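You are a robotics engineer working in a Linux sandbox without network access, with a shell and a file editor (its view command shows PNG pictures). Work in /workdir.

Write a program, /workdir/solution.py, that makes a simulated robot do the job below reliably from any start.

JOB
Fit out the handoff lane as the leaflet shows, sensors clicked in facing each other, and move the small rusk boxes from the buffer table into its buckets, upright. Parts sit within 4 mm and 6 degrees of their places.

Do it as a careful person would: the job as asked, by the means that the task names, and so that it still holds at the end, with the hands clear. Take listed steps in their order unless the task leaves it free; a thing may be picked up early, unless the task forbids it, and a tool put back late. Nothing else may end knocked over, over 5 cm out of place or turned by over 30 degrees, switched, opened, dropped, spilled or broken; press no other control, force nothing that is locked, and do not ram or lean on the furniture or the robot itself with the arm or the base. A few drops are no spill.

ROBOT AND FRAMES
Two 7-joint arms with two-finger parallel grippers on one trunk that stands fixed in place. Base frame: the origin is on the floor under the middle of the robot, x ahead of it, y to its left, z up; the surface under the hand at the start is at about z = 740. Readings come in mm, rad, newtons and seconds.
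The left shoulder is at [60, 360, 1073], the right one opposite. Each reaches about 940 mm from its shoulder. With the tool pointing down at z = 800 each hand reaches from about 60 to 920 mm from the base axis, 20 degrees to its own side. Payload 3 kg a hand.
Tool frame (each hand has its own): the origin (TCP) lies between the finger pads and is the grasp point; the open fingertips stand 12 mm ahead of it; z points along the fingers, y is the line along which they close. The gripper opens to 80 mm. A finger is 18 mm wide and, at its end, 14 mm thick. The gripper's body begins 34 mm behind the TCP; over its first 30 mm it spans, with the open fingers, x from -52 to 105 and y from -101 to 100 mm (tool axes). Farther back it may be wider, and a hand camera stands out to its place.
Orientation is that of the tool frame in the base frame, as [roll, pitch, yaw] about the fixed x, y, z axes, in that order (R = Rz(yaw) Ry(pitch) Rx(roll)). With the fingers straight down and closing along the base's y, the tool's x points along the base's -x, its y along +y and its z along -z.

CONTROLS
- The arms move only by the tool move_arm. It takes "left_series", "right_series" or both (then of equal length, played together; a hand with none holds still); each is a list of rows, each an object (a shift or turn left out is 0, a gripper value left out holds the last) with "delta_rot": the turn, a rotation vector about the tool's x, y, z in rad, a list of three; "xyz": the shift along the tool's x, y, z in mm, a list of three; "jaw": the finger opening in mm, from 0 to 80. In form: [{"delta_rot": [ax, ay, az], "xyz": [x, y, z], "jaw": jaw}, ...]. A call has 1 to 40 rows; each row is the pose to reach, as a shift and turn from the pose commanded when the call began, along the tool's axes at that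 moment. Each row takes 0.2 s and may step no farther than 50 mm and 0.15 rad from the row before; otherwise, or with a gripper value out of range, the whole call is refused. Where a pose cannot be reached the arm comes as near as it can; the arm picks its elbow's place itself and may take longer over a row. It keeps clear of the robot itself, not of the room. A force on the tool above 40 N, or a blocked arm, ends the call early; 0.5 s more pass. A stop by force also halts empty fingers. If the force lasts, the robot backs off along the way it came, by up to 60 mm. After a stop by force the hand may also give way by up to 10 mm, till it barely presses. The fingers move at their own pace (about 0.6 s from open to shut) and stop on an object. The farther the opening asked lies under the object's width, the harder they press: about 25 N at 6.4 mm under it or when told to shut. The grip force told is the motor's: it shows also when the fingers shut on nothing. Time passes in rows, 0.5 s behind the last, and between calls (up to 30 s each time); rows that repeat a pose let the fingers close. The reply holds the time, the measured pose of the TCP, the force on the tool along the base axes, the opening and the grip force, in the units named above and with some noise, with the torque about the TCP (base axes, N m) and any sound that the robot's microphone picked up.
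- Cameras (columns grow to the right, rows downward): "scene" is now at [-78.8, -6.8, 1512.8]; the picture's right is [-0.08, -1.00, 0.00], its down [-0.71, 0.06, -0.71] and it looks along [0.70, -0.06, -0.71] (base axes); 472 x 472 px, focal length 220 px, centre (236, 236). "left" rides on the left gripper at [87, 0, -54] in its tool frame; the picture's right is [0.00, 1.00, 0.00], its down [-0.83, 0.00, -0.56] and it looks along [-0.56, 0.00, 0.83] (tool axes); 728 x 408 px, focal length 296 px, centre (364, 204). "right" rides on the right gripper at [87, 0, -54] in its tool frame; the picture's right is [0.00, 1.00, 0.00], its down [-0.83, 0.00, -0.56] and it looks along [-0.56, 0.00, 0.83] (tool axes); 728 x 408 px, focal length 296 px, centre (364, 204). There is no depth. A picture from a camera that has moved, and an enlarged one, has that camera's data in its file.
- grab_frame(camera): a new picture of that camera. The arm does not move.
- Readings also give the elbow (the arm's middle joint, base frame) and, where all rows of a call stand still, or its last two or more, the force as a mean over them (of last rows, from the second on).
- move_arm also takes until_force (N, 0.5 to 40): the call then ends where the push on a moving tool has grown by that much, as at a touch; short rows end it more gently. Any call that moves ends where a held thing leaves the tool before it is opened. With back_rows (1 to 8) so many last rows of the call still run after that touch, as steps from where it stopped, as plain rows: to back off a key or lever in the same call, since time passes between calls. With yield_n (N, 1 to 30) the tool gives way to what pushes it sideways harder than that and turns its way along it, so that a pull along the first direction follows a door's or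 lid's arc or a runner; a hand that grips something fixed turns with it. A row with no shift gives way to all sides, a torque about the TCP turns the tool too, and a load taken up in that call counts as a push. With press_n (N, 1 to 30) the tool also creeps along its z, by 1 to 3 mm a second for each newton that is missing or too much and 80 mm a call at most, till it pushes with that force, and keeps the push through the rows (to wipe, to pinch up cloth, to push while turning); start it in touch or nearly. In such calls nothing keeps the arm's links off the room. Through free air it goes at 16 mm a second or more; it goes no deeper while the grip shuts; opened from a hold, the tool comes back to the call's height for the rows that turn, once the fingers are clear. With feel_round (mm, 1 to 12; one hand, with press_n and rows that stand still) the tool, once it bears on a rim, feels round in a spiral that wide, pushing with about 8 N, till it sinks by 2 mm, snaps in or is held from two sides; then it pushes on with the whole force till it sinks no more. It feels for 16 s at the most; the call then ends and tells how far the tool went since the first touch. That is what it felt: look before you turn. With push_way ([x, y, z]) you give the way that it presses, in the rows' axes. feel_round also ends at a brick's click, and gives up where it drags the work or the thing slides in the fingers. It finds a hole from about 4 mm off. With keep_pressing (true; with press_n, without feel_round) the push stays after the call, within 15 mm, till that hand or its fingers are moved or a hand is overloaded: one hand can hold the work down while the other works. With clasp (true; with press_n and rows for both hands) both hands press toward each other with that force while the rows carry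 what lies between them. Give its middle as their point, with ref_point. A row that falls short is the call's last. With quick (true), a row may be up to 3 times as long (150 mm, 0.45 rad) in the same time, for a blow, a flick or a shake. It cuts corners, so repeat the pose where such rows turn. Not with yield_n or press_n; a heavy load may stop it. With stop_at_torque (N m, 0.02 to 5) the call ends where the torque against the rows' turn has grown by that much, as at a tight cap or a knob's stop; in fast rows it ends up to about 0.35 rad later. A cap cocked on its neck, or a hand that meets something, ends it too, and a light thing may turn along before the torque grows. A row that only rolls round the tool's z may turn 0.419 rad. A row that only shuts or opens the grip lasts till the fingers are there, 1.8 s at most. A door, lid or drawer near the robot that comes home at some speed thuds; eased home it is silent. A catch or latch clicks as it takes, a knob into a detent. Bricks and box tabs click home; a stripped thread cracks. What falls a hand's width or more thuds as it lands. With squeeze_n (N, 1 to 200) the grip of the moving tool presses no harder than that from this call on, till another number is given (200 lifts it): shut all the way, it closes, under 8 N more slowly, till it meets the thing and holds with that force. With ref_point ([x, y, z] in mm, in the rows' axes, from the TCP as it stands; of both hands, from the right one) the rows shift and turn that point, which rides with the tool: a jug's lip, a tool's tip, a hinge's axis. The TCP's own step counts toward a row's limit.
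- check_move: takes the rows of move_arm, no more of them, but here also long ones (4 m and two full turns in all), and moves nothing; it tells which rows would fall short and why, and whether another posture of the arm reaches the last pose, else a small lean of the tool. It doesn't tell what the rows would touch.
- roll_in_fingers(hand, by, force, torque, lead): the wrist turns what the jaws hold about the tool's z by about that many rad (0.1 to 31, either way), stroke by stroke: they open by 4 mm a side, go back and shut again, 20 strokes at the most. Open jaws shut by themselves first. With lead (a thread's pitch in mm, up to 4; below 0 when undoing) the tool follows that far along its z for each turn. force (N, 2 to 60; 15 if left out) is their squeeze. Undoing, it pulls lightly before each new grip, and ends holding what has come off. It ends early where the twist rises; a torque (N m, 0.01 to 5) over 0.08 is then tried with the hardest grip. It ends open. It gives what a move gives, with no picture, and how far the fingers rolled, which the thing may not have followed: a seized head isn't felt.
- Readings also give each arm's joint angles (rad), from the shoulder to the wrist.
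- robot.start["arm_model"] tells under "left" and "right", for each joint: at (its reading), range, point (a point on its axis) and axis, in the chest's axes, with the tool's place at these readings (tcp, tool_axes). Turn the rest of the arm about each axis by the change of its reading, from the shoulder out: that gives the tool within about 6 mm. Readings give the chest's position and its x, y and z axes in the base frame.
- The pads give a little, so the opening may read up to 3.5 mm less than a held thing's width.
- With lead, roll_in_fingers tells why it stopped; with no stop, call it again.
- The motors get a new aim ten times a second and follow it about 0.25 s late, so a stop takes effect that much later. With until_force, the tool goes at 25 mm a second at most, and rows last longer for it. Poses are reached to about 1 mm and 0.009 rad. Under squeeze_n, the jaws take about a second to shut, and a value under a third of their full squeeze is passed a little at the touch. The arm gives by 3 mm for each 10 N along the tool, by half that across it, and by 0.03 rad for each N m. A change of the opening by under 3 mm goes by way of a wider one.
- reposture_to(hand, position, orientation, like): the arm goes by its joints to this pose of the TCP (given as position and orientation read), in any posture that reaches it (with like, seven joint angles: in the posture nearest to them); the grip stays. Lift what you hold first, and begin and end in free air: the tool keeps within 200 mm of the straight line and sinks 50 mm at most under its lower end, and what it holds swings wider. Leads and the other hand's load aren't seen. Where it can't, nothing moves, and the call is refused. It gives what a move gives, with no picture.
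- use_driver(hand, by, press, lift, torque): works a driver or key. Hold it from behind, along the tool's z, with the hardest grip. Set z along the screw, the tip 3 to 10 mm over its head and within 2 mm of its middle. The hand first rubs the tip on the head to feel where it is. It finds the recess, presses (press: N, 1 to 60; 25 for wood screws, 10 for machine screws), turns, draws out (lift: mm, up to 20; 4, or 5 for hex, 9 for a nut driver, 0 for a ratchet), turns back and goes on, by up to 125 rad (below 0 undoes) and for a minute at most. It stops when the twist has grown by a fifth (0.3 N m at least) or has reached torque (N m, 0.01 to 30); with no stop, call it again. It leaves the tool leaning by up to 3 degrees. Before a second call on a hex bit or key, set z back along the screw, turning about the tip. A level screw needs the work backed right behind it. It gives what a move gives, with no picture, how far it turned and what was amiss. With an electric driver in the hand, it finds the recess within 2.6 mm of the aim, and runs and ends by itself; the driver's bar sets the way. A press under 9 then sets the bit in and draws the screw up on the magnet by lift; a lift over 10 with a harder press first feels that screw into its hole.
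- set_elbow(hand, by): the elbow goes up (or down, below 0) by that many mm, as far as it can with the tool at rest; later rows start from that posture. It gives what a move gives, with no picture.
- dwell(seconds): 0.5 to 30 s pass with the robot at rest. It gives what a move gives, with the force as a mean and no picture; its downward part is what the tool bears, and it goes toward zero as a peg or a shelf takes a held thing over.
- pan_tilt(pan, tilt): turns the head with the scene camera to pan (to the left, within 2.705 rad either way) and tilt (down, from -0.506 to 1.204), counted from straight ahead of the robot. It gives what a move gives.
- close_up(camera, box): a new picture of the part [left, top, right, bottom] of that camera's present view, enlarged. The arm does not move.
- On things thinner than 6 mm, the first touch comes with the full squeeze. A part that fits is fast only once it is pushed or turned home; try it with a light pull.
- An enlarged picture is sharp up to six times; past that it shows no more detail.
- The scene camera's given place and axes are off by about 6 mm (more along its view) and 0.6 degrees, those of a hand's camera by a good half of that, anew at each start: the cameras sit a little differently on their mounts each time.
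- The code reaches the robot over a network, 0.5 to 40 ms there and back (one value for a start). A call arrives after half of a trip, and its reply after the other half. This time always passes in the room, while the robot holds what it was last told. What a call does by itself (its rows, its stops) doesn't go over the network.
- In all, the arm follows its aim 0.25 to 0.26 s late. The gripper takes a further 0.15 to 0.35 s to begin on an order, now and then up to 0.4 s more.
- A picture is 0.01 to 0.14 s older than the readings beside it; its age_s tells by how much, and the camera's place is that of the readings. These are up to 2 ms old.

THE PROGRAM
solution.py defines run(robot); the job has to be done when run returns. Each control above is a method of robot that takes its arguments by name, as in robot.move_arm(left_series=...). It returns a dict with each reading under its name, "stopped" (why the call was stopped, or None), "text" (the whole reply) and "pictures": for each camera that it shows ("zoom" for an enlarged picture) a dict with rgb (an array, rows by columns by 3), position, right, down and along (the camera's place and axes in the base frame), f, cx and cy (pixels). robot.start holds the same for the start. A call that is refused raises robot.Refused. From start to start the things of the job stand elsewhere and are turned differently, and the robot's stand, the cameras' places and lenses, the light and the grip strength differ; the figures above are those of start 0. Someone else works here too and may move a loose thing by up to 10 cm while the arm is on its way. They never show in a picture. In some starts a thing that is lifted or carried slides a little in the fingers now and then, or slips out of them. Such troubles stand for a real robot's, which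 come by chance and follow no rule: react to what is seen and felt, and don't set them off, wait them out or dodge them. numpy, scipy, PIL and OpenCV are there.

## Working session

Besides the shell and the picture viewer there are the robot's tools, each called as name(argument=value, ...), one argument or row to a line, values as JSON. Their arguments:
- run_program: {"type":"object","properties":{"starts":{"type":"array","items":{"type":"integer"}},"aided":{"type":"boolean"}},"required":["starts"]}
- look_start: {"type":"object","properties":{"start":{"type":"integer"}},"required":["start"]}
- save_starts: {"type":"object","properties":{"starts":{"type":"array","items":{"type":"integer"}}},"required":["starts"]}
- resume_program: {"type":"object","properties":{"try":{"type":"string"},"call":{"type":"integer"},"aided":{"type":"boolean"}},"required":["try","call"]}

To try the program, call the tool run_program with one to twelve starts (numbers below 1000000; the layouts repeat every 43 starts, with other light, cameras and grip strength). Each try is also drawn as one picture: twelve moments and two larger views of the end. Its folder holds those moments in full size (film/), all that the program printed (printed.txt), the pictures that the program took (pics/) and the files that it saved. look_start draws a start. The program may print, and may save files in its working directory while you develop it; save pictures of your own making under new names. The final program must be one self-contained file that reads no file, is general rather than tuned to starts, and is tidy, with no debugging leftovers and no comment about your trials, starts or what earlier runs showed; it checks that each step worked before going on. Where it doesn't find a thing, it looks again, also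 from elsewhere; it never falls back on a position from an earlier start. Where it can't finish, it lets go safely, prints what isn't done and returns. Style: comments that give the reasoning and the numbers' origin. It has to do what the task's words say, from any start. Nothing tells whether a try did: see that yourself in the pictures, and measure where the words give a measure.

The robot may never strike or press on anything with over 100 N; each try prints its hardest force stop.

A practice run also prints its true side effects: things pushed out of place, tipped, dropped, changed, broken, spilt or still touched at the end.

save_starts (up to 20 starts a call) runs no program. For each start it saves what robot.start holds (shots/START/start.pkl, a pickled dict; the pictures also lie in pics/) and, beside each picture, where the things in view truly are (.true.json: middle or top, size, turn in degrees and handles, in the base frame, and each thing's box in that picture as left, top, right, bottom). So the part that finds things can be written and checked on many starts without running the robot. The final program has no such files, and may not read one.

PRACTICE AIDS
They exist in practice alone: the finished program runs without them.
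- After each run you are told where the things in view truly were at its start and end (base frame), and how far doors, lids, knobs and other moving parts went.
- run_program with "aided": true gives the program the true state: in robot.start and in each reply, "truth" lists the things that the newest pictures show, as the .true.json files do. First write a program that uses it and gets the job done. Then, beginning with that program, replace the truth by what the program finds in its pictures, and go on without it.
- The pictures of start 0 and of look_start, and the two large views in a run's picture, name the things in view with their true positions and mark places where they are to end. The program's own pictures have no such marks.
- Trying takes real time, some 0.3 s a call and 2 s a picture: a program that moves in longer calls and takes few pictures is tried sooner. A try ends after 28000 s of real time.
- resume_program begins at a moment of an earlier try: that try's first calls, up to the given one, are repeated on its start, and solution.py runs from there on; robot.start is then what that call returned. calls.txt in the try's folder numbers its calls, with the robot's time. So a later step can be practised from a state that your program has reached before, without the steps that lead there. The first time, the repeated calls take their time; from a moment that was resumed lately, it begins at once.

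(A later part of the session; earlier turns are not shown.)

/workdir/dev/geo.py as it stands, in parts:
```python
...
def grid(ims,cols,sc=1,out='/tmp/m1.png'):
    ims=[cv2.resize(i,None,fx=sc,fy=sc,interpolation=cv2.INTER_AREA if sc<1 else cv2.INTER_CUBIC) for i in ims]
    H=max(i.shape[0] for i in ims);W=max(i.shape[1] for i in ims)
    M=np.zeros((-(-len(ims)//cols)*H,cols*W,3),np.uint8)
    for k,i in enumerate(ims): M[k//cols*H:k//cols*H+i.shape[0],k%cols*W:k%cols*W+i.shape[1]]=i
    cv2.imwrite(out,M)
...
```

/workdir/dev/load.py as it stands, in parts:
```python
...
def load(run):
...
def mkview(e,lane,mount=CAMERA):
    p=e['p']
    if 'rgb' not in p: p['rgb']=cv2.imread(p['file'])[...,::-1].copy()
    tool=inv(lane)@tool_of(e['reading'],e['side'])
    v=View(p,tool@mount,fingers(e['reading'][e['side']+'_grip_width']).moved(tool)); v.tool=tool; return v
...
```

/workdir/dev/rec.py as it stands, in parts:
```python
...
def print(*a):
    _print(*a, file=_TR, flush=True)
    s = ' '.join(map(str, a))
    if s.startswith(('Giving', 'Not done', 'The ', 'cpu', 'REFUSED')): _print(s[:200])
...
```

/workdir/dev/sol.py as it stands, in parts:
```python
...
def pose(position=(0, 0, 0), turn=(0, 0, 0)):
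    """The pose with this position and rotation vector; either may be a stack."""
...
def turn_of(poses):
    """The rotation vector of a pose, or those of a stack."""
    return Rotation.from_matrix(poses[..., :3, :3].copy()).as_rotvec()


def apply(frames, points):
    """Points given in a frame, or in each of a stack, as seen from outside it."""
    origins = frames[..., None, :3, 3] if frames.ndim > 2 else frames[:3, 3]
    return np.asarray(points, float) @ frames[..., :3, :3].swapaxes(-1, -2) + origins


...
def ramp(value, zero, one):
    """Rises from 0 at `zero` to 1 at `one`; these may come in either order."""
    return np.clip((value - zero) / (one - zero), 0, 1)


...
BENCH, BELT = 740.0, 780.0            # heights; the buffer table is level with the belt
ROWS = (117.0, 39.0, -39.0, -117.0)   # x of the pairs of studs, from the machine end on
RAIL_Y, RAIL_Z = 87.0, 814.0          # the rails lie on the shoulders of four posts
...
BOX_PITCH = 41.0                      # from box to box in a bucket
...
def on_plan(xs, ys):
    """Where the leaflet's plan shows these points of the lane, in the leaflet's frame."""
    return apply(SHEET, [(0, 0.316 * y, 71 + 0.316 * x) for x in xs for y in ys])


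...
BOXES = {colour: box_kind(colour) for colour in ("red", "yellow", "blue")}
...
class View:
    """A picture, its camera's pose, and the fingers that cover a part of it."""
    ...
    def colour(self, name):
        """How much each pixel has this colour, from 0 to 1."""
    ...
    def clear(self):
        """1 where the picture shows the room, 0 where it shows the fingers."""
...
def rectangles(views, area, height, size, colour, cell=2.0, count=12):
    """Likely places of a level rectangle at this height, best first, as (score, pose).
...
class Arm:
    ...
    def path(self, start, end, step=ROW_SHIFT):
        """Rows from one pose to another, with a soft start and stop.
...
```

run_program(
  starts=[172,173,174,175,176,177,178,180,181,182],
)

```text
start 172: the program ran to its end; ended at 1844 s after 962 calls; force stops 0; side effects: none; picture: runs/024_start172/film.png
truly, at the start (base frame, mm): lane bucket middle [649.0, -264.0, 756.0], turned 75.0 degrees; lane bucket middle [464.0, -180.0, 756.0], turned 56.0 degrees; lane bucket middle [563.0, -510.0, 756.0], turned -156.0 degrees; lane bucket middle [840.0, -252.0, 756.0], turned 95.0 degrees; guide rail middle [622.0, -387.0, 750.0], turned -93.0 degrees; guide rail middle [645.0, -430.0, 750.0], turned -89.0 degrees; small rusk box middle [782.0, 330.0, 817.0], turned -91.0 degrees; small rusk box middle [532.0, 396.0, 817.0], turned 149.0 degrees; small rusk box middle [609.0, 384.0, 817.0], turned -96.0 degrees; small rusk box middle [631.0, 233.0, 817.0], turned 43.0 degrees; small rusk box middle [776.0, 397.0, 817.0], turned -91.0 degrees; small rusk box middle [707.0, 245.0, 817.0], turned -92.0 degrees; small rusk box middle [628.0, 309.0, 817.0], turned -93.0 degrees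; small rusk box middle [706.0, 322.0, 817.0], turned 42.0 degrees; small rusk box middle [538.0, 295.0, 817.0], turned -67.0 degrees; small rusk box middle [706.0, 392.0, 817.0], turned -87.0 degrees
truly, at the end (base frame, mm): lane bucket middle [626.0, 1.0, 796.0], turned 90.0 degrees; lane bucket middle [782.0, 0.0, 796.0], turned -90.0 degrees; lane bucket middle [548.0, 1.0, 796.0], turned 90.0 degrees; lane bucket middle [704.0, 1.0, 796.0], turned 90.0 degrees; guide rail middle [665.0, 87.0, 824.0], turned -90.0 degrees; guide rail middle [665.0, -86.0, 824.0], turned -90.0 degrees; small rusk box middle [626.0, 0.0, 828.0], turned -90.0 degrees; small rusk box middle [549.0, 1.0, 828.0], turned 90.0 degrees; small rusk box middle [782.0, -41.0, 828.0], turned 90.0 degrees; small rusk box middle [782.0, 41.0, 828.0], turned 90.0 degrees; small rusk box middle [549.0, 42.0, 828.0], turned -90.0 degrees; small rusk box middle [703.0, 1.0, 828.0], turned -90.0 degrees; small rusk box middle [704.0, 42.0, 828.0], turned -90.0 degrees; small rusk box middle [626.0, -41.0, 828.0], turned 90.0 degrees; small rusk box middle [781.0, -1.0, 828.0], turned 89.0 degrees; small rusk box middle [626.0, 42.0, 828.0], turned -90.0 degrees
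The lane is fitted out and filled.
cpu 223 wall 1677

start 173: the program ran to its end; ended at 1803 s after 877 calls; force stops 0; side effects: none; picture: runs/024_start173/film.png
truly, at the start (base frame, mm): lane bucket middle [570.0, -132.0, 756.0], turned -84.0 degrees; lane bucket middle [426.0, 1.0, 756.0], turned -82.0 degrees; lane bucket middle [726.0, -188.0, 756.0], turned -90.0 degrees; lane bucket middle [827.0, -150.0, 756.0], turned -81.0 degrees; guide rail middle [536.0, -251.0, 750.0], turned -96.0 degrees; guide rail middle [594.0, -402.0, 750.0], turned -91.0 degrees; small rusk box middle [797.0, 397.0, 817.0], turned -87.0 degrees; small rusk box middle [543.0, 492.0, 817.0], turned -76.0 degrees; small rusk box middle [616.0, 474.0, 817.0], turned -84.0 degrees; small rusk box middle [639.0, 348.0, 817.0], turned -85.0 degrees; small rusk box middle [787.0, 496.0, 817.0], turned -87.0 degrees; small rusk box middle [705.0, 328.0, 817.0], turned -87.0 degrees; small rusk box middle [618.0, 410.0, 817.0], turned -99.0 degrees; small rusk box middle [719.0, 429.0, 817.0], turned 177.0 degrees; small rusk box middle [531.0, 421.0, 817.0], turned -82.0 degrees; small rusk box middle [698.0, 492.0, 817.0], turned -82.0 degrees
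truly, at the end (base frame, mm): lane bucket middle [781.0, 101.0, 796.0], turned -90.0 degrees; lane bucket middle [626.0, 101.0, 796.0], turned -90.0 degrees; lane bucket middle [548.0, 100.0, 796.0], turned -90.0 degrees; lane bucket middle [704.0, 101.0, 796.0], turned -90.0 degrees; guide rail middle [665.0, 188.0, 824.0], turned 90.0 degrees; guide rail middle [665.0, 13.0, 824.0], turned -90.0 degrees; small rusk box middle [703.0, 60.0, 828.0], turned -90.0 degrees; small rusk box middle [625.0, 59.0, 828.0], turned -90.0 degrees; small rusk box middle [615.0, 474.0, 817.0], turned -83.0 degrees; small rusk box middle [781.0, 142.0, 828.0], turned 90.0 degrees; small rusk box middle [781.0, 100.0, 828.0], turned -90.0 degrees; small rusk box middle [704.0, 142.0, 828.0], turned -90.0 degrees; small rusk box middle [618.0, 410.0, 817.0], turned -99.0 degrees; small rusk box middle [704.0, 101.0, 828.0], turned 90.0 degrees; small rusk box middle [380.0, 170.0, 760.0], turned 173.0 degrees; small rusk box middle [782.0, 59.0, 828.0], turned 90.0 degrees
Not done: middle box of row 3, right box of row 4, left box of row 4, middle box of row 4
cpu 284 wall 1652

start 174: the program ran to its end; ended at 1517 s after 803 calls; force stops 0; side effects: none; picture: runs/024_start174/film.png
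truly, at the start (base frame, mm): lane bucket middle [514.0, -278.0, 756.0], turned -39.0 degrees; lane bucket middle [642.0, -295.0, 756.0], turned -84.0 degrees; lane bucket middle [739.0, -308.0, 756.0], turned -89.0 degrees; lane bucket middle [819.0, -310.0, 756.0], turned -95.0 degrees; guide rail middle [556.0, -416.0, 750.0], turned -93.0 degrees; guide rail middle [605.0, -556.0, 750.0], turned 46.0 degrees; small rusk box middle [785.0, 273.0, 817.0], turned -67.0 degrees; small rusk box middle [555.0, 338.0, 817.0], turned 124.0 degrees; small rusk box middle [634.0, 362.0, 817.0], turned 178.0 degrees; small rusk box middle [637.0, 171.0, 817.0], turned -95.0 degrees; small rusk box middle [771.0, 358.0, 817.0], turned 89.0 degrees; small rusk box middle [712.0, 191.0, 817.0], turned -137.0 degrees; small rusk box middle [632.0, 269.0, 817.0], turned 68.0 degrees; small rusk box middle [711.0, 281.0, 817.0], turned -81.0 degrees; small rusk box middle [527.0, 259.0, 817.0], turned -91.0 degrees; small rusk box middle [706.0, 342.0, 817.0], turned -87.0 degrees
truly, at the end (base frame, mm): lane bucket middle [704.0, -49.0, 796.0], turned -90.0 degrees; lane bucket middle [548.0, -49.0, 796.0], turned 90.0 degrees; lane bucket middle [782.0, -49.0, 796.0], turned 90.0 degrees; lane bucket middle [626.0, -49.0, 796.0], turned 90.0 degrees; guide rail middle [666.0, -136.0, 824.0], turned 90.0 degrees; guide rail middle [665.0, 37.0, 824.0], turned 90.0 degrees; small rusk box middle [626.0, -49.0, 828.0], turned -90.0 degrees; small rusk box middle [704.0, -8.0, 828.0], turned 90.0 degrees; small rusk box middle [782.0, -8.0, 828.0], turned -90.0 degrees; small rusk box middle [783.0, -90.0, 828.0], turned -89.0 degrees; small rusk box middle [548.0,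 -8.0, 828.0], turned 91.0 degrees; small rusk box middle [705.0, -50.0, 828.0], turned 90.0 degrees; small rusk box middle [548.0, -49.0, 828.0], turned 91.0 degrees; small rusk box middle [627.0, -90.0, 828.0], turned -90.0 degrees; small rusk box middle [704.0, -91.0, 828.0], turned -90.0 degrees; small rusk box middle [626.0, -8.0, 828.0], turned -90.0 degrees
The lane is fitted out and filled.
cpu 115 wall 1466

start 175: the program ran to its end; ended at 1951 s after 1050 calls; force stops 0; side effects: none; picture: runs/024_start175/film.png
truly, at the start (base frame, mm): lane bucket middle [401.0, -64.0, 756.0], turned 118.0 degrees; lane bucket middle [528.0, -219.0, 756.0], turned 169.0 degrees; lane bucket middle [796.0, -200.0, 756.0], turned -75.0 degrees; lane bucket middle [653.0, -97.0, 756.0], turned 179.0 degrees; guide rail middle [557.0, -482.0, 750.0], turned -70.0 degrees; guide rail middle [644.0, -368.0, 750.0], turned -87.0 degrees; small rusk box middle [791.0, 394.0, 817.0], turned 48.0 degrees; small rusk box middle [550.0, 487.0, 817.0], turned -77.0 degrees; small rusk box middle [624.0, 444.0, 817.0], turned -89.0 degrees; small rusk box middle [627.0, 266.0, 817.0], turned -143.0 degrees; small rusk box middle [765.0, 483.0, 817.0], turned -80.0 degrees; small rusk box middle [717.0, 290.0, 817.0], turned -91.0 degrees; small rusk box middle [610.0, 380.0, 817.0], turned -68.0 degrees; small rusk box middle [688.0, 372.0, 817.0], turned -72.0 degrees; small rusk box middle [535.0, 359.0, 817.0], turned -85.0 degrees; small rusk box middle [696.0, 450.0, 817.0], turned -92.0 degrees
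truly, at the end (base frame, mm): lane bucket middle [782.0, 50.0, 796.0], turned -90.0 degrees; lane bucket middle [548.0, 51.0, 796.0], turned 90.0 degrees; lane bucket middle [626.0, 51.0, 796.0], turned -90.0 degrees; lane bucket middle [704.0, 50.0, 796.0], turned -90.0 degrees; guide rail middle [665.0, 137.0, 824.0], turned 90.0 degrees; guide rail middle [665.0, -36.0, 824.0], turned 90.0 degrees; small rusk box middle [549.0, 92.0, 828.0], turned -90.0 degrees; small rusk box middle [703.0, 91.0, 828.0], turned -90.0 degrees; small rusk box middle [548.0, 10.0, 828.0], turned 90.0 degrees; small rusk box middle [783.0, 91.0, 828.0], turned -90.0 degrees; small rusk box middle [782.0, 51.0, 828.0], turned -90.0 degrees; small rusk box middle [705.0, 51.0, 828.0], turned -90.0 degrees; small rusk box middle [547.0, 50.0, 828.0], turned -90.0 degrees; small rusk box middle [626.0, 9.0, 828.0], turned -90.0 degrees; small rusk box middle [627.0, 50.0, 828.0], turned -90.0 degrees; small rusk box middle [625.0, 92.0, 828.0], turned -90.0 degrees
The lane is fitted out and filled.
cpu 139 wall 1773

start 176: the program ran to its end; ended at 396 s after 315 calls; force stops 0; side effects: none; picture: runs/024_start176/film.png
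truly, at the start (base frame, mm): lane bucket middle [483.0, -256.0, 756.0], turned 35.0 degrees; lane bucket middle [781.0, -555.0, 756.0], turned 177.0 degrees; lane bucket middle [704.0, -194.0, 756.0], turned -23.0 degrees; lane bucket middle [884.0, -256.0, 756.0], turned -68.0 degrees; guide rail middle [495.0, -366.0, 750.0], turned -98.0 degrees; guide rail middle [695.0, -430.0, 750.0], turned -89.0 degrees; small rusk box middle [819.0, 322.0, 817.0], turned 101.0 degrees; small rusk box middle [577.0, 389.0, 817.0], turned 83.0 degrees; small rusk box middle [689.0, 398.0, 817.0], turned -99.0 degrees; small rusk box middle [670.0, 223.0, 817.0], turned -95.0 degrees; small rusk box middle [833.0, 395.0, 817.0], turned -170.0 degrees; small rusk box middle [765.0, 237.0, 817.0], turned -95.0 degrees; small rusk box middle [668.0, 326.0, 817.0], turned -105.0 degrees; small rusk box middle [742.0, 305.0, 817.0], turned 32.0 degrees; small rusk box middle [581.0, 300.0, 817.0], turned -90.0 degrees; small rusk box middle [756.0, 392.0, 817.0], turned -87.0 degrees
truly, at the end (base frame, mm): lane bucket middle [483.0, -256.0, 756.0], turned 35.0 degrees; lane bucket middle [781.0, -555.0, 756.0], turned 177.0 degrees; lane bucket middle [704.0, -194.0, 756.0], turned -23.0 degrees; lane bucket middle [884.0, -256.0, 756.0], turned -68.0 degrees; guide rail middle [495.0, -366.0, 750.0], turned -98.0 degrees; guide rail middle [695.0, -430.0, 750.0], turned -89.0 degrees; small rusk box middle [819.0, 322.0, 817.0], turned 101.0 degrees; small rusk box middle [577.0, 389.0, 817.0], turned 83.0 degrees; small rusk box middle [689.0, 398.0, 817.0], turned -99.0 degrees; small rusk box middle [670.0, 223.0, 817.0], turned -95.0 degrees; small rusk box middle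 [833.0, 395.0, 817.0], turned -170.0 degrees; small rusk box middle [765.0, 237.0, 817.0], turned -95.0 degrees; small rusk box middle [668.0, 326.0, 817.0], turned -105.0 degrees; small rusk box middle [742.0, 305.0, 817.0], turned 32.0 degrees; small rusk box middle [581.0, 300.0, 817.0], turned -90.0 degrees; small rusk box middle [756.0, 392.0, 817.0], turned -87.0 degrees
Not done: all of it
cpu 26 wall 458

start 177: the program ran to its end; ended at 49 s after 38 calls; force stops 0; side effects: none; picture: runs/024_start177/film.png
truly, at the start (base frame, mm): lane bucket middle [477.0, -235.0, 756.0], turned 26.0 degrees; lane bucket middle [664.0, -223.0, 756.0], turned -106.0 degrees; lane bucket middle [765.0, -230.0, 756.0], turned -92.0 degrees; lane bucket middle [871.0, -209.0, 756.0], turned -100.0 degrees; guide rail middle [595.0, -98.0, 750.0], turned -89.0 degrees; guide rail middle [706.0, -340.0, 750.0], turned 86.0 degrees; small rusk box middle [821.0, 347.0, 817.0], turned -168.0 degrees; small rusk box middle [613.0, 450.0, 817.0], turned -91.0 degrees; small rusk box middle [684.0, 430.0, 817.0], turned -42.0 degrees; small rusk box middle [686.0, 270.0, 817.0], turned -95.0 degrees; small rusk box middle [848.0, 454.0, 817.0], turned 26.0 degrees; small rusk box middle [753.0, 304.0, 817.0], turned -89.0 degrees; small rusk box middle [674.0, 356.0, 817.0], turned 75.0 degrees; small rusk box middle [758.0, 361.0, 817.0], turned -90.0 degrees; small rusk box middle [592.0, 361.0, 817.0], turned -121.0 degrees; small rusk box middle [759.0, 419.0, 817.0], turned -83.0 degrees
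truly, at the end (base frame, mm): lane bucket middle [477.0, -235.0, 756.0], turned 26.0 degrees; lane bucket middle [664.0, -223.0, 756.0], turned -106.0 degrees; lane bucket middle [765.0, -230.0, 756.0], turned -92.0 degrees; lane bucket middle [871.0, -209.0, 756.0], turned -100.0 degrees; guide rail middle [595.0, -98.0, 750.0], turned -89.0 degrees; guide rail middle [706.0, -340.0, 750.0], turned 86.0 degrees; small rusk box middle [821.0, 347.0, 817.0], turned -168.0 degrees; small rusk box middle [613.0, 450.0, 817.0], turned -91.0 degrees; small rusk box middle [684.0, 430.0, 817.0], turned -42.0 degrees; small rusk box middle [686.0, 270.0, 817.0], turned -95.0 degrees; small rusk box middle [848.0, 454.0, 817.0], turned 26.0 degrees; small rusk box middle [753.0, 304.0, 817.0], turned -89.0 degrees; small rusk box middle [674.0, 356.0, 817.0], turned 75.0 degrees; small rusk box middle [758.0, 361.0, 817.0], turned -90.0 degrees; small rusk box middle [592.0, 361.0, 817.0], turned -121.0 degrees; small rusk box middle [759.0, 419.0, 817.0], turned -83.0 degrees
Not done: all of it
cpu 4 wall 51

start 178: the program ran to its end; ended at 1524 s after 800 calls; force stops 0; side effects: none; picture: runs/024_start178/film.png
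truly, at the start (base frame, mm): lane bucket middle [400.0, -240.0, 756.0], turned -156.0 degrees; lane bucket middle [613.0, -279.0, 756.0], turned -95.0 degrees; lane bucket middle [667.0, -151.0, 756.0], turned 11.0 degrees; lane bucket middle [744.0, -255.0, 756.0], turned -165.0 degrees; guide rail middle [627.0, -382.0, 750.0], turned -87.0 degrees; guide rail middle [639.0, -464.0, 750.0], turned -89.0 degrees; small rusk box middle [776.0, 329.0, 817.0], turned -78.0 degrees; small rusk box middle [542.0, 380.0, 817.0], turned -70.0 degrees; small rusk box middle [627.0, 375.0, 817.0], turned -79.0 degrees; small rusk box middle [627.0, 216.0, 817.0], turned -169.0 degrees; small rusk box middle [785.0, 394.0, 817.0], turned -85.0 degrees; small rusk box middle [699.0, 221.0, 817.0], turned -88.0 degrees; small rusk box middle [617.0, 300.0, 817.0], turned 87.0 degrees; small rusk box middle [694.0, 296.0, 817.0], turned -93.0 degrees; small rusk box middle [534.0, 290.0, 817.0], turned -88.0 degrees; small rusk box middle [705.0, 395.0, 817.0], turned -88.0 degrees
truly, at the end (base frame, mm): lane bucket middle [548.0, 0.0, 796.0], turned 90.0 degrees; lane bucket middle [626.0, 1.0, 796.0], turned -90.0 degrees; lane bucket middle [704.0, 0.0, 796.0], turned -90.0 degrees; lane bucket middle [782.0, 1.0, 796.0], turned 90.0 degrees; guide rail middle [665.0, 87.0, 824.0], turned 90.0 degrees; guide rail middle [665.0, -87.0, 824.0], turned -90.0 degrees; small rusk box middle [548.0, 41.0, 828.0], turned -90.0 degrees; small rusk box middle [547.0, 1.0, 828.0], turned -90.0 degrees; small rusk box middle [783.0, 41.0, 828.0], turned 90.0 degrees; small rusk box middle [548.0, -40.0, 828.0], turned -90.0 degrees; small rusk box middle [626.0, 0.0, 828.0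], turned -90.0 degrees; small rusk box middle [626.0, -40.0, 828.0], turned -90.0 degrees; small rusk box middle [704.0, 42.0, 828.0], turned 90.0 degrees; small rusk box middle [704.0, 0.0, 828.0], turned -90.0 degrees; small rusk box middle [704.0, -40.0, 828.0], turned 90.0 degrees; small rusk box middle [783.0, -39.0, 828.0], turned 90.0 degrees
The lane is fitted out and filled.
cpu 142 wall 1461

start 180: the program ran to its end; ended at 939 s after 451 calls; force stops 0; side effects: none; picture: runs/024_start180/film.png
truly, at the start (base frame, mm): lane bucket middle [446.0, -212.0, 756.0], turned -42.0 degrees; lane bucket middle [608.0, -210.0, 756.0], turned 100.0 degrees; lane bucket middle [715.0, -168.0, 756.0], turned -82.0 degrees; lane bucket middle [823.0, -234.0, 756.0], turned -66.0 degrees; guide rail middle [463.0, -375.0, 750.0], turned 94.0 degrees; guide rail middle [732.0, -391.0, 750.0], turned -175.0 degrees; small rusk box middle [771.0, 295.0, 817.0], turned 10.0 degrees; small rusk box middle [550.0, 382.0, 817.0], turned -13.0 degrees; small rusk box middle [617.0, 401.0, 817.0], turned -95.0 degrees; small rusk box middle [620.0, 222.0, 817.0], turned -84.0 degrees; small rusk box middle [785.0, 364.0, 817.0], turned -88.0 degrees; small rusk box middle [722.0, 221.0, 817.0], turned -93.0 degrees; small rusk box middle [619.0, 341.0, 817.0], turned -92.0 degrees; small rusk box middle [694.0, 293.0, 817.0], turned -18.0 degrees; small rusk box middle [554.0, 303.0, 817.0], turned -90.0 degrees; small rusk box middle [701.0, 363.0, 817.0], turned 91.0 degrees
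truly, at the end (base frame, mm): lane bucket middle [782.0, 0.0, 796.0], turned 90.0 degrees; lane bucket middle [548.0, 0.0, 796.0], turned 90.0 degrees; lane bucket middle [626.0, 0.0, 796.0], turned -90.0 degrees; lane bucket middle [704.0, 0.0, 796.0], turned 90.0 degrees; guide rail middle [665.0, 87.0, 824.0], turned -90.0 degrees; guide rail middle [665.0, -87.0, 824.0], turned 90.0 degrees; small rusk box middle [771.0, 295.0, 817.0], turned 10.0 degrees; small rusk box middle [550.0, 382.0, 817.0], turned -13.0 degrees; small rusk box middle [617.0, 401.0, 817.0], turned -95.0 degrees; small rusk box middle [375.0, 220.0, 777.0], turned -90.0 degrees; small rusk box middle [785.0, 364.0, 817.0], turned -88.0 degrees; small rusk box middle [722.0, 221.0, 817.0], turned -93.0 degrees; small rusk box middle [619.0, 341.0, 817.0], turned -92.0 degrees; small rusk box middle [694.0, 293.0, 817.0], turned -18.0 degrees; small rusk box middle [554.0, 303.0, 817.0], turned -90.0 degrees; small rusk box middle [701.0, 363.0, 817.0], turned 91.0 degrees
Not done: eye, reflector, right box of row 1, left box of row 1, middle box of row 1, right box of row 2, left box of row 2, middle box of row 2, right box of row 3, left box of row 3, middle box of r
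cpu 172 wall 973

start 181: the program ran to its end; ended at 1368 s after 747 calls; force stops 0; side effects: none; picture: runs/024_start181/film.png
truly, at the start (base frame, mm): lane bucket middle [489.0, -281.0, 756.0], turned 127.0 degrees; lane bucket middle [637.0, -224.0, 756.0], turned -93.0 degrees; lane bucket middle [725.0, -254.0, 756.0], turned -90.0 degrees; lane bucket middle [814.0, -235.0, 756.0], turned -104.0 degrees; guide rail middle [527.0, -511.0, 750.0], turned 82.0 degrees; guide rail middle [568.0, -448.0, 750.0], turned -92.0 degrees; small rusk box middle [776.0, 321.0, 817.0], turned -96.0 degrees; small rusk box middle [557.0, 414.0, 817.0], turned 3.0 degrees; small rusk box middle [637.0, 378.0, 817.0], turned -93.0 degrees; small rusk box middle [637.0, 243.0, 817.0], turned -86.0 degrees; small rusk box middle [802.0, 401.0, 817.0], turned -94.0 degrees; small rusk box middle [713.0, 221.0, 817.0], turned -136.0 degrees; small rusk box middle [633.0, 307.0, 817.0], turned -87.0 degrees; small rusk box middle [698.0, 322.0, 817.0], turned -90.0 degrees; small rusk box middle [538.0, 314.0, 817.0], turned -79.0 degrees; small rusk box middle [721.0, 386.0, 817.0], turned -100.0 degrees
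truly, at the end (base frame, mm): lane bucket middle [704.0, 0.0, 796.0], turned 90.0 degrees; lane bucket middle [548.0, 1.0, 796.0], turned 90.0 degrees; lane bucket middle [626.0, 1.0, 796.0], turned 90.0 degrees; lane bucket middle [782.0, 1.0, 796.0], turned -90.0 degrees; guide rail middle [665.0, 88.0, 824.0], turned 90.0 degrees; guide rail middle [665.0, -87.0, 824.0], turned 90.0 degrees; small rusk box middle [703.0, -41.0, 828.0], turned -90.0 degrees; small rusk box middle [705.0, 0.0, 828.0], turned -90.0 degrees; small rusk box middle [783.0, 42.0, 828.0], turned -90.0 degrees; small rusk box middle [627.0, 42.0, 828.0], turned -90.0 degrees; small rusk box middle [782.0, 0.0, 828.0], turned -90.0 degrees; small rusk box middle [704.0, 41.0, 828.0], turned -90.0 degrees; small rusk box middle [549.0, 0.0, 828.0], turned -90.0 degrees; small rusk box middle [626.0, -40.0, 828.0], turned -90.0 degrees; small rusk box middle [548.0, 41.0, 828.0], turned -90.0 degrees; small rusk box middle [549.0, -41.0, 828.0], turned -90.0 degrees
The lane is fitted out and filled.
cpu 119 wall 1281

start 182: the program ran to its end; ended at 1352 s after 729 calls; force stops 0; side effects: none; picture: runs/024_start182/film.png
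truly, at the start (base frame, mm): lane bucket middle [548.0, -309.0, 756.0], turned -161.0 degrees; lane bucket middle [689.0, -322.0, 756.0], turned 96.0 degrees; lane bucket middle [786.0, -296.0, 756.0], turned -87.0 degrees; lane bucket middle [874.0, -309.0, 756.0], turned -94.0 degrees; guide rail middle [639.0, -429.0, 750.0], turned -87.0 degrees; guide rail middle [712.0, -496.0, 750.0], turned -91.0 degrees; small rusk box middle [848.0, 237.0, 817.0], turned -96.0 degrees; small rusk box middle [600.0, 339.0, 817.0], turned -45.0 degrees; small rusk box middle [679.0, 351.0, 817.0], turned 122.0 degrees; small rusk box middle [664.0, 198.0, 817.0], turned -132.0 degrees; small rusk box middle [844.0, 312.0, 817.0], turned -94.0 degrees; small rusk box middle [754.0, 180.0, 817.0], turned -69.0 degrees; small rusk box middle [673.0, 274.0, 817.0], turned -93.0 degrees; small rusk box middle [770.0, 276.0, 817.0], turned -95.0 degrees; small rusk box middle [578.0, 253.0, 817.0], turned 18.0 degrees; small rusk box middle [760.0, 337.0, 817.0], turned -91.0 degrees
truly, at the end (base frame, mm): lane bucket middle [598.0, -49.0, 796.0], turned -90.0 degrees; lane bucket middle [676.0, -49.0, 796.0], turned -90.0 degrees; lane bucket middle [754.0, -49.0, 796.0], turned -90.0 degrees; lane bucket middle [832.0, -49.0, 796.0], turned -90.0 degrees; guide rail middle [715.0, 37.0, 824.0], turned -90.0 degrees; guide rail middle [715.0, -136.0, 824.0], turned -90.0 degrees; small rusk box middle [599.0, -8.0, 828.0], turned 90.0 degrees; small rusk box middle [754.0, -8.0, 828.0], turned 90.0 degrees; small rusk box middle [833.0, -90.0, 828.0], turned 90.0 degrees; small rusk box middle [676.0, -8.0, 828.0], turned -90.0 degrees; small rusk box middle [677.0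, -50.0, 828.0], turned 90.0 degrees; small rusk box middle [754.0, -50.0, 828.0], turned -91.0 degrees; small rusk box middle [676.0, -90.0, 828.0], turned 90.0 degrees; small rusk box middle [598.0, -49.0, 828.0], turned -90.0 degrees; small rusk box middle [832.0, -49.0, 828.0], turned -90.0 degrees; small rusk box middle [599.0, -90.0, 828.0], turned -90.0 degrees
The lane is fitted out and filled.
cpu 125 wall 1294
```

```bash
cd /workdir && for r in 176 177; do echo "== $r"; cut -c1-200 runs/024_start$r/trace.txt | head -20; ls runs/024_start$r/pics | grep png | head -14 | tr '\n' ' '; done; python - <<'EOF'
import cv2,glob,numpy as np
fs=sorted(glob.glob('runs/024_start177/pics/*scene.png'))[:6]
ims=[cv2.imread(f) for f in fs]
print(fs)
ims+= [np.zeros_like(ims[0])]*(6-len(ims))
cv2.imwrite('/tmp/m1.png',np.vstack([np.hstack(ims[:3]),np.hstack(ims[3:])]))
EOF
```

```text
== 176
Setback: the leaflet cannot be read
Setback: the leaflet cannot be read
Setback: the leaflet cannot be read
Setback: the leaflet cannot be read
     [244] ELBOW raise_elbow right [ 1.03  0.28 -0.53  2.28 -0.26  0.47  1.25] -> [ 1.03  0.28 -0.53  2.28 -0.26  0.47  1.25] moved [ 0.10  0.10  0.00] 
Setback: the leaflet cannot be read
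     [285] ELBOW raise_elbow right [ 0.23 -0.54 -0.53  2.56 -0.31  1.08 -0.09] -> [ 0.09 -0.51 -0.41  2.56 -0.23  1.06 -0.15] moved [ 0.00 -0.10 -0.10] 
Setback: the leaflet cannot be read
Not done: all of it
cpu 26 wall 458
000_left.png 000_right.png 000_scene.png 004_left.png 006_left.png 007_zoom.png 008_zoom.png 010_left.png 011_zoom.png 014_left.png 015_zoom.png 017_left.png 018_zoom.png 021_left.png == 177
Setback: the left camera does not find the sockets
Setback: the left camera does not find the sockets
Setback: the left camera does not find the sockets
Setback: the left camera does not find the sockets
Setback: the left camera does not find the sockets
Setback: the left camera does not find the sockets
Not done: all of it
cpu 4 wall 51
000_left.png 000_right.png 000_scene.png 004_left.png 006_left.png 008_left.png 011_left.png 013_left.png 015_left.png 018_left.png 020_left.png 022_left.png 025_left.png 027_left.png ['runs/024_start177/pics/000_scene.png']
```

View /tmp/m1.png

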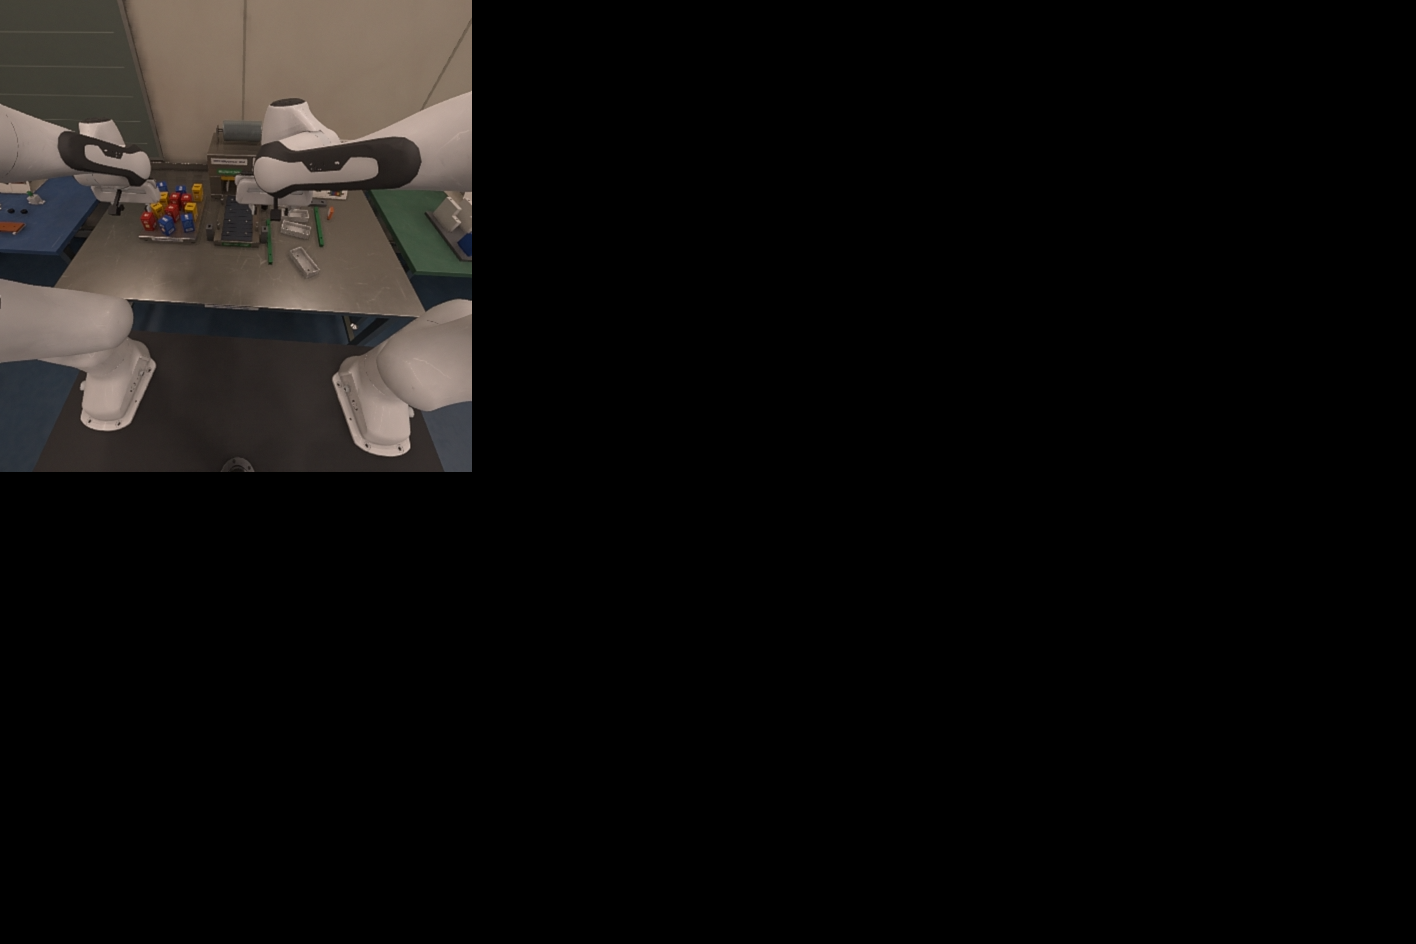

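```bash
cd /workdir/dev && cat > /tmp/t.py <<'EOF'
import sys; sys.path.insert(0,'/workdir/dev')
from off import *
run='024_start177'
log,E=load(run)
p=dict(log[0][2]['pictures']['scene']); p['rgb']=cv2.imread(f'/workdir/runs/{run}/pics/000_scene.png')[...,::-1].copy()
camera = pose(p["position"]); camera[:3, :3] = np.transpose([p[axis] for axis in ("right", "down", "along")])
v=View(p,camera)
for s,at in rectangles([v], (400, 1000, -400, 400), BELT,(310, 138), "belt", 8, 5): print(s,at[:3,3],np.degrees(turn_of(at)[2]))
ims=[cv2.imread(e['p']['file']) for e in E[:3]]
ims.append(cv2.resize(np.dstack([v.colour('belt')*255]*3).astype(np.uint8)[130:334,100:464],(728,408)))
grid(ims,2,0.8)
EOF
python /tmp/t.py
```

```text
0.4412149488925934 [659.22  39.11 780.  ] 176.89655172413794
```

View /tmp/m1.png

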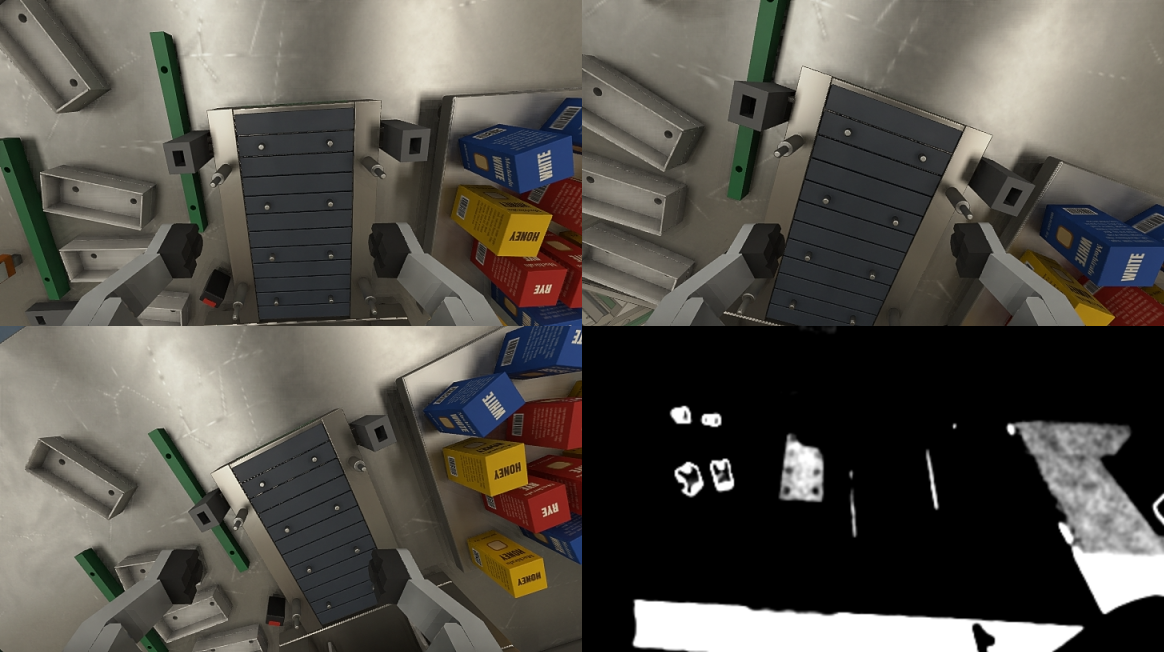

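```bash
cd /workdir/dev && cat > /tmp/t.py <<'EOF'
import sys; sys.path.insert(0,'/workdir/dev')
from off import *
run='024_start176'
log,E=load(run)
print([(e['call'],e['side'],round(e['p']['f'])) for e in E if e['call']<62])
ims=[cv2.imread(e['p']['file']) for e in E if 42<=e['call']<58][:6]
grid(ims,2,0.9)
EOF
python /tmp/t.py
```

```text
[(3, 'left', 296), (5, 'left', 296), (6, 'left', 1296), (7, 'left', 1296), (9, 'left', 296), (10, 'left', 1484), (12, 'left', 296), (13, 'left', 1397), (15, 'left', 296), (16, 'left', 1182), (18, 'left', 296), (19, 'left', 1353), (21, 'left', 296), (22, 'left', 1340), (25, 'right', 296), (27, 'right', 296), (28, 'right', 1296), (29, 'right', 1296), (31, 'right', 296), (32, 'right', 1474), (34, 'right', 296), (35, 'right', 1379), (37, 'right', 296), (38, 'right', 1189), (40, 'right', 296), (41, 'right', 1340), (43, 'right', 296), (44, 'right', 1355), (46, 'right', 296), (48, 'right', 296), (50, 'right', 296), (52, 'right', 296), (55, 'left', 296), (57, 'left', 296), (58, 'left', 1296), (59, 'left', 1288), (61, 'left', 296)]
```

View /tmp/m1.png

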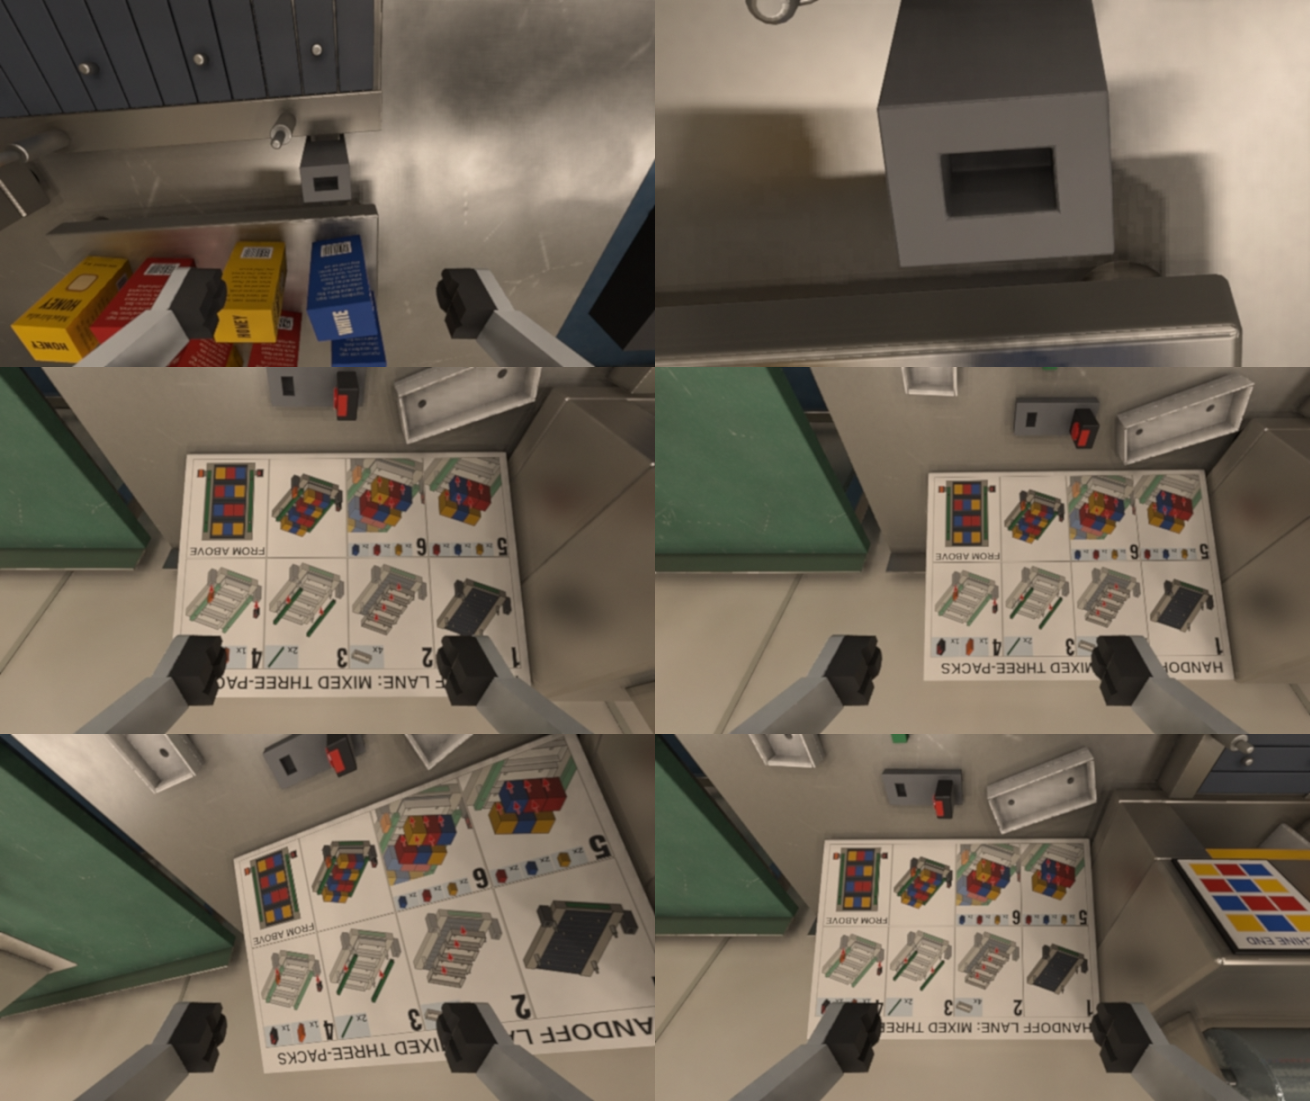

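```bash
cd /workdir/dev && cat > /tmp/t.py <<'EOF'
import sys; sys.path.insert(0,'/workdir/dev')
from off import *
run='024_start176'
log,E=load(run)
lane=pose((715,0,0))
ims=[]
for e in E:
  if 46<=e['call']<=52:
    view=mkview(e,lane)
    boxes = sum(view.colour(colour) for colour in BOXES)
    lightness = view.rgb.min(2)
    paper = ramp(lightness / np.percentile(lightness, 95), 0.5, 0.7)
    x, y, turn = np.reshape(np.meshgrid(np.arange(150, 340, 4), np.arange(-700, -380, 2), np.arange(-0.2, 0.21, 0.04)), (3, -1))
    tries = pose(np.c_[x, y, np.full(len(x), BENCH)], np.outer(turn, Z))
    S=[]
    for layer, points in ((boxes, on_plan(ROWS, (-50, -30, 0, 30, 50))),
                          (1 - boxes, on_plan((78, 0, -78), (-BOX_PITCH, 0, BOX_PITCH))),
                          (view.colour("green"), on_plan(range(-120, 121, 30), (RAIL_Y, -RAIL_Y))),
                          (paper, on_plan(range(-60, 121, 30), (125, -125)))):
        pixels = np.clip(view.pixels(apply(tries, points)).round(), 0, view.size - 1).astype(int)
        S.append((layer * view.clear())[pixels[..., 1], pixels[..., 0]].mean(1))
    S=np.array(S); k=S.prod(0).argmax(); print(S[:,k],S.prod(0).max(),x[k],y[k],turn[k])
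    k=S[[0,1,3]].prod(0).argmax(); print('  no green',S[:,k],x[k],y[k],turn[k])
    px=view.pixels(apply(tries[k],on_plan(range(-120, 121, 60), (RAIL_Y, -RAIL_Y)))).round().astype(int)
    sm=cv2.GaussianBlur(view.rgb,(0,0),0.8)+2; hsv=cv2.cvtColor(sm,cv2.COLOR_RGB2HSV); print(hsv[px[:,1],px[:,0]].mean(0), sm[px[:,1],px[:,0]].mean(0))
EOF
python /tmp/t.py; ls /workdir/shots; ls /workdir/runs | wc -l; ls -d /workdir/runs/*/pics | wc -l; for d in /workdir/runs/*/pics; do n=$(ls $d | wc -l); [ $n -gt 0 ] && echo -n "$(basename $(dirname $d)):$n "; done
```

```text
[0.4  0.75 0.08 0.86] 0.020169474 302.0 -428.0 0.1600000000000001
  no green [0.96 1.   0.   1.  ] 246.0 -522.0 -0.03999999999999998
[98.86  0.35 78.38] [60.43 78.38 51.12]
[0.4  0.73 0.04 0.86] 0.009814039 298.0 -410.0 -0.03999999999999998
  no green [0.93 1.   0.   1.  ] 250.0 -524.0 2.7755575615628914e-17
[89.53  0.33 75.42] [63.15 75.42 50.76]
[0.3  0.84 0.07 0.86] 0.0156028075 302.0 -436.0 0.12000000000000005
  no green [0.91 1.   0.   1.  ] 250.0 -526.0 0.040000000000000036
[86.37  0.32 78.28] [67.19 78.28 53.56]
[0.39 0.78 0.03 0.83] 0.0062688296 298.0 -430.0 -0.03999999999999998
  no green [0.9 1.  0.  1. ] 246.0 -524.0 2.7755575615628914e-17
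[91.42  0.34 76.03] [62.57 76.03 50.51]
0
1
10
11
2
3
4
5
6
7
8
9
92
11
002_start1:2 024_start172:542 024_start173:536 024_start174:392 024_start175:470 024_start176:390 024_start177:42 024_start178:402 024_start180:316 024_start181:382 024_start182:382 
```

save_starts(
  starts=[172,173,174,175,176,177,178,179,180,181,182,183,215,216,217,218,219,220,221,222],
)

```text
shots/172: start.pkl, pics/000_scene.true.json, pics/000_right.true.json, pics/000_left.true.json
shots/173: start.pkl, pics/000_scene.true.json, pics/000_right.true.json, pics/000_left.true.json
shots/174: start.pkl, pics/000_scene.true.json, pics/000_right.true.json, pics/000_left.true.json
shots/175: start.pkl, pics/000_scene.true.json, pics/000_right.true.json, pics/000_left.true.json
shots/176: start.pkl, pics/000_scene.true.json, pics/000_right.true.json, pics/000_left.true.json
shots/177: start.pkl, pics/000_scene.true.json, pics/000_right.true.json, pics/000_left.true.json
shots/178: start.pkl, pics/000_scene.true.json, pics/000_right.true.json, pics/000_left.true.json
shots/179: start.pkl, pics/000_scene.true.json, pics/000_right.true.json, pics/000_left.true.json
shots/180: start.pkl, pics/000_scene.true.json, pics/000_right.true.json, pics/000_left.true.json
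shots/181: start.pkl, pics/000_scene.true.json, pics/000_right.true.json, pics/000_left.true.json
shots/182: start.pkl, pics/000_scene.true.json, pics/000_right.true.json, pics/000_left.true.json
shots/183: start.pkl, pics/000_scene.true.json, pics/000_right.true.json, pics/000_left.true.json
shots/215: start.pkl, pics/000_scene.true.json, pics/000_right.true.json, pics/000_left.true.json
shots/216: start.pkl, pics/000_scene.true.json, pics/000_right.true.json, pics/000_left.true.json
shots/217: start.pkl, pics/000_scene.true.json, pics/000_right.true.json, pics/000_left.true.json
shots/218: start.pkl, pics/000_scene.true.json, pics/000_right.true.json, pics/000_left.true.json
shots/219: start.pkl, pics/000_scene.true.json, pics/000_right.true.json, pics/000_left.true.json
shots/220: start.pkl, pics/000_scene.true.json, pics/000_right.true.json, pics/000_left.true.json
shots/221: start.pkl, pics/000_scene.true.json, pics/000_right.true.json, pics/000_left.true.json
shots/222: start.pkl, pics/000_scene.true.json, pics/000_right.true.json, pics/000_left.true.json
```

save_starts(
  starts=[223,224,225,226,258,259,260,261,262,263,264,265,266,267,268,269,301,302,303,304],
)

```text
shots/223: start.pkl, pics/000_scene.true.json, pics/000_right.true.json, pics/000_left.true.json
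shots/224: start.pkl, pics/000_scene.true.json, pics/000_right.true.json, pics/000_left.true.json
shots/225: start.pkl, pics/000_scene.true.json, pics/000_right.true.json, pics/000_left.true.json
shots/226: start.pkl, pics/000_scene.true.json, pics/000_right.true.json, pics/000_left.true.json
shots/258: start.pkl, pics/000_scene.true.json, pics/000_right.true.json, pics/000_left.true.json
shots/259: start.pkl, pics/000_scene.true.json, pics/000_right.true.json, pics/000_left.true.json
shots/260: start.pkl, pics/000_scene.true.json, pics/000_right.true.json, pics/000_left.true.json
shots/261: start.pkl, pics/000_scene.true.json, pics/000_right.true.json, pics/000_left.true.json
shots/262: start.pkl, pics/000_scene.true.json, pics/000_right.true.json, pics/000_left.true.json
shots/263: start.pkl, pics/000_scene.true.json, pics/000_right.true.json, pics/000_left.true.json
shots/264: start.pkl, pics/000_scene.true.json, pics/000_right.true.json, pics/000_left.true.json
shots/265: start.pkl, pics/000_scene.true.json, pics/000_right.true.json, pics/000_left.true.json
shots/266: start.pkl, pics/000_scene.true.json, pics/000_right.true.json, pics/000_left.true.json
shots/267: start.pkl, pics/000_scene.true.json, pics/000_right.true.json, pics/000_left.true.json
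shots/268: start.pkl, pics/000_scene.true.json, pics/000_right.true.json, pics/000_left.true.json
shots/269: start.pkl, pics/000_scene.true.json, pics/000_right.true.json, pics/000_left.true.json
shots/301: start.pkl, pics/000_scene.true.json, pics/000_right.true.json, pics/000_left.true.json
shots/302: start.pkl, pics/000_scene.true.json, pics/000_right.true.json, pics/000_left.true.json
shots/303: start.pkl, pics/000_scene.true.json, pics/000_right.true.json, pics/000_left.true.json
shots/304: start.pkl, pics/000_scene.true.json, pics/000_right.true.json, pics/000_left.true.json
```

save_starts(
  starts=[305,306,307,308,309,310,311,312,344,345,346,347,348,349,350,351,352,353,354,355],
)

```text
shots/305: start.pkl, pics/000_scene.true.json, pics/000_right.true.json, pics/000_left.true.json
shots/306: start.pkl, pics/000_scene.true.json, pics/000_right.true.json, pics/000_left.true.json
shots/307: start.pkl, pics/000_scene.true.json, pics/000_right.true.json, pics/000_left.true.json
shots/308: start.pkl, pics/000_scene.true.json, pics/000_right.true.json, pics/000_left.true.json
shots/309: start.pkl, pics/000_scene.true.json, pics/000_right.true.json, pics/000_left.true.json
shots/310: start.pkl, pics/000_scene.true.json, pics/000_right.true.json, pics/000_left.true.json
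shots/311: start.pkl, pics/000_scene.true.json, pics/000_right.true.json, pics/000_left.true.json
shots/312: start.pkl, pics/000_scene.true.json, pics/000_right.true.json, pics/000_left.true.json
shots/344: start.pkl, pics/000_scene.true.json, pics/000_right.true.json, pics/000_left.true.json
shots/345: start.pkl, pics/000_scene.true.json, pics/000_right.true.json, pics/000_left.true.json
shots/346: start.pkl, pics/000_scene.true.json, pics/000_right.true.json, pics/000_left.true.json
shots/347: start.pkl, pics/000_scene.true.json, pics/000_right.true.json, pics/000_left.true.json
shots/348: start.pkl, pics/000_scene.true.json, pics/000_right.true.json, pics/000_left.true.json
shots/349: start.pkl, pics/000_scene.true.json, pics/000_right.true.json, pics/000_left.true.json
shots/350: start.pkl, pics/000_scene.true.json, pics/000_right.true.json, pics/000_left.true.json
shots/351: start.pkl, pics/000_scene.true.json, pics/000_right.true.json, pics/000_left.true.json
shots/352: start.pkl, pics/000_scene.true.json, pics/000_right.true.json, pics/000_left.true.json
shots/353: start.pkl, pics/000_scene.true.json, pics/000_right.true.json, pics/000_left.true.json
shots/354: start.pkl, pics/000_scene.true.json, pics/000_right.true.json, pics/000_left.true.json
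shots/355: start.pkl, pics/000_scene.true.json, pics/000_right.true.json, pics/000_left.true.json
```

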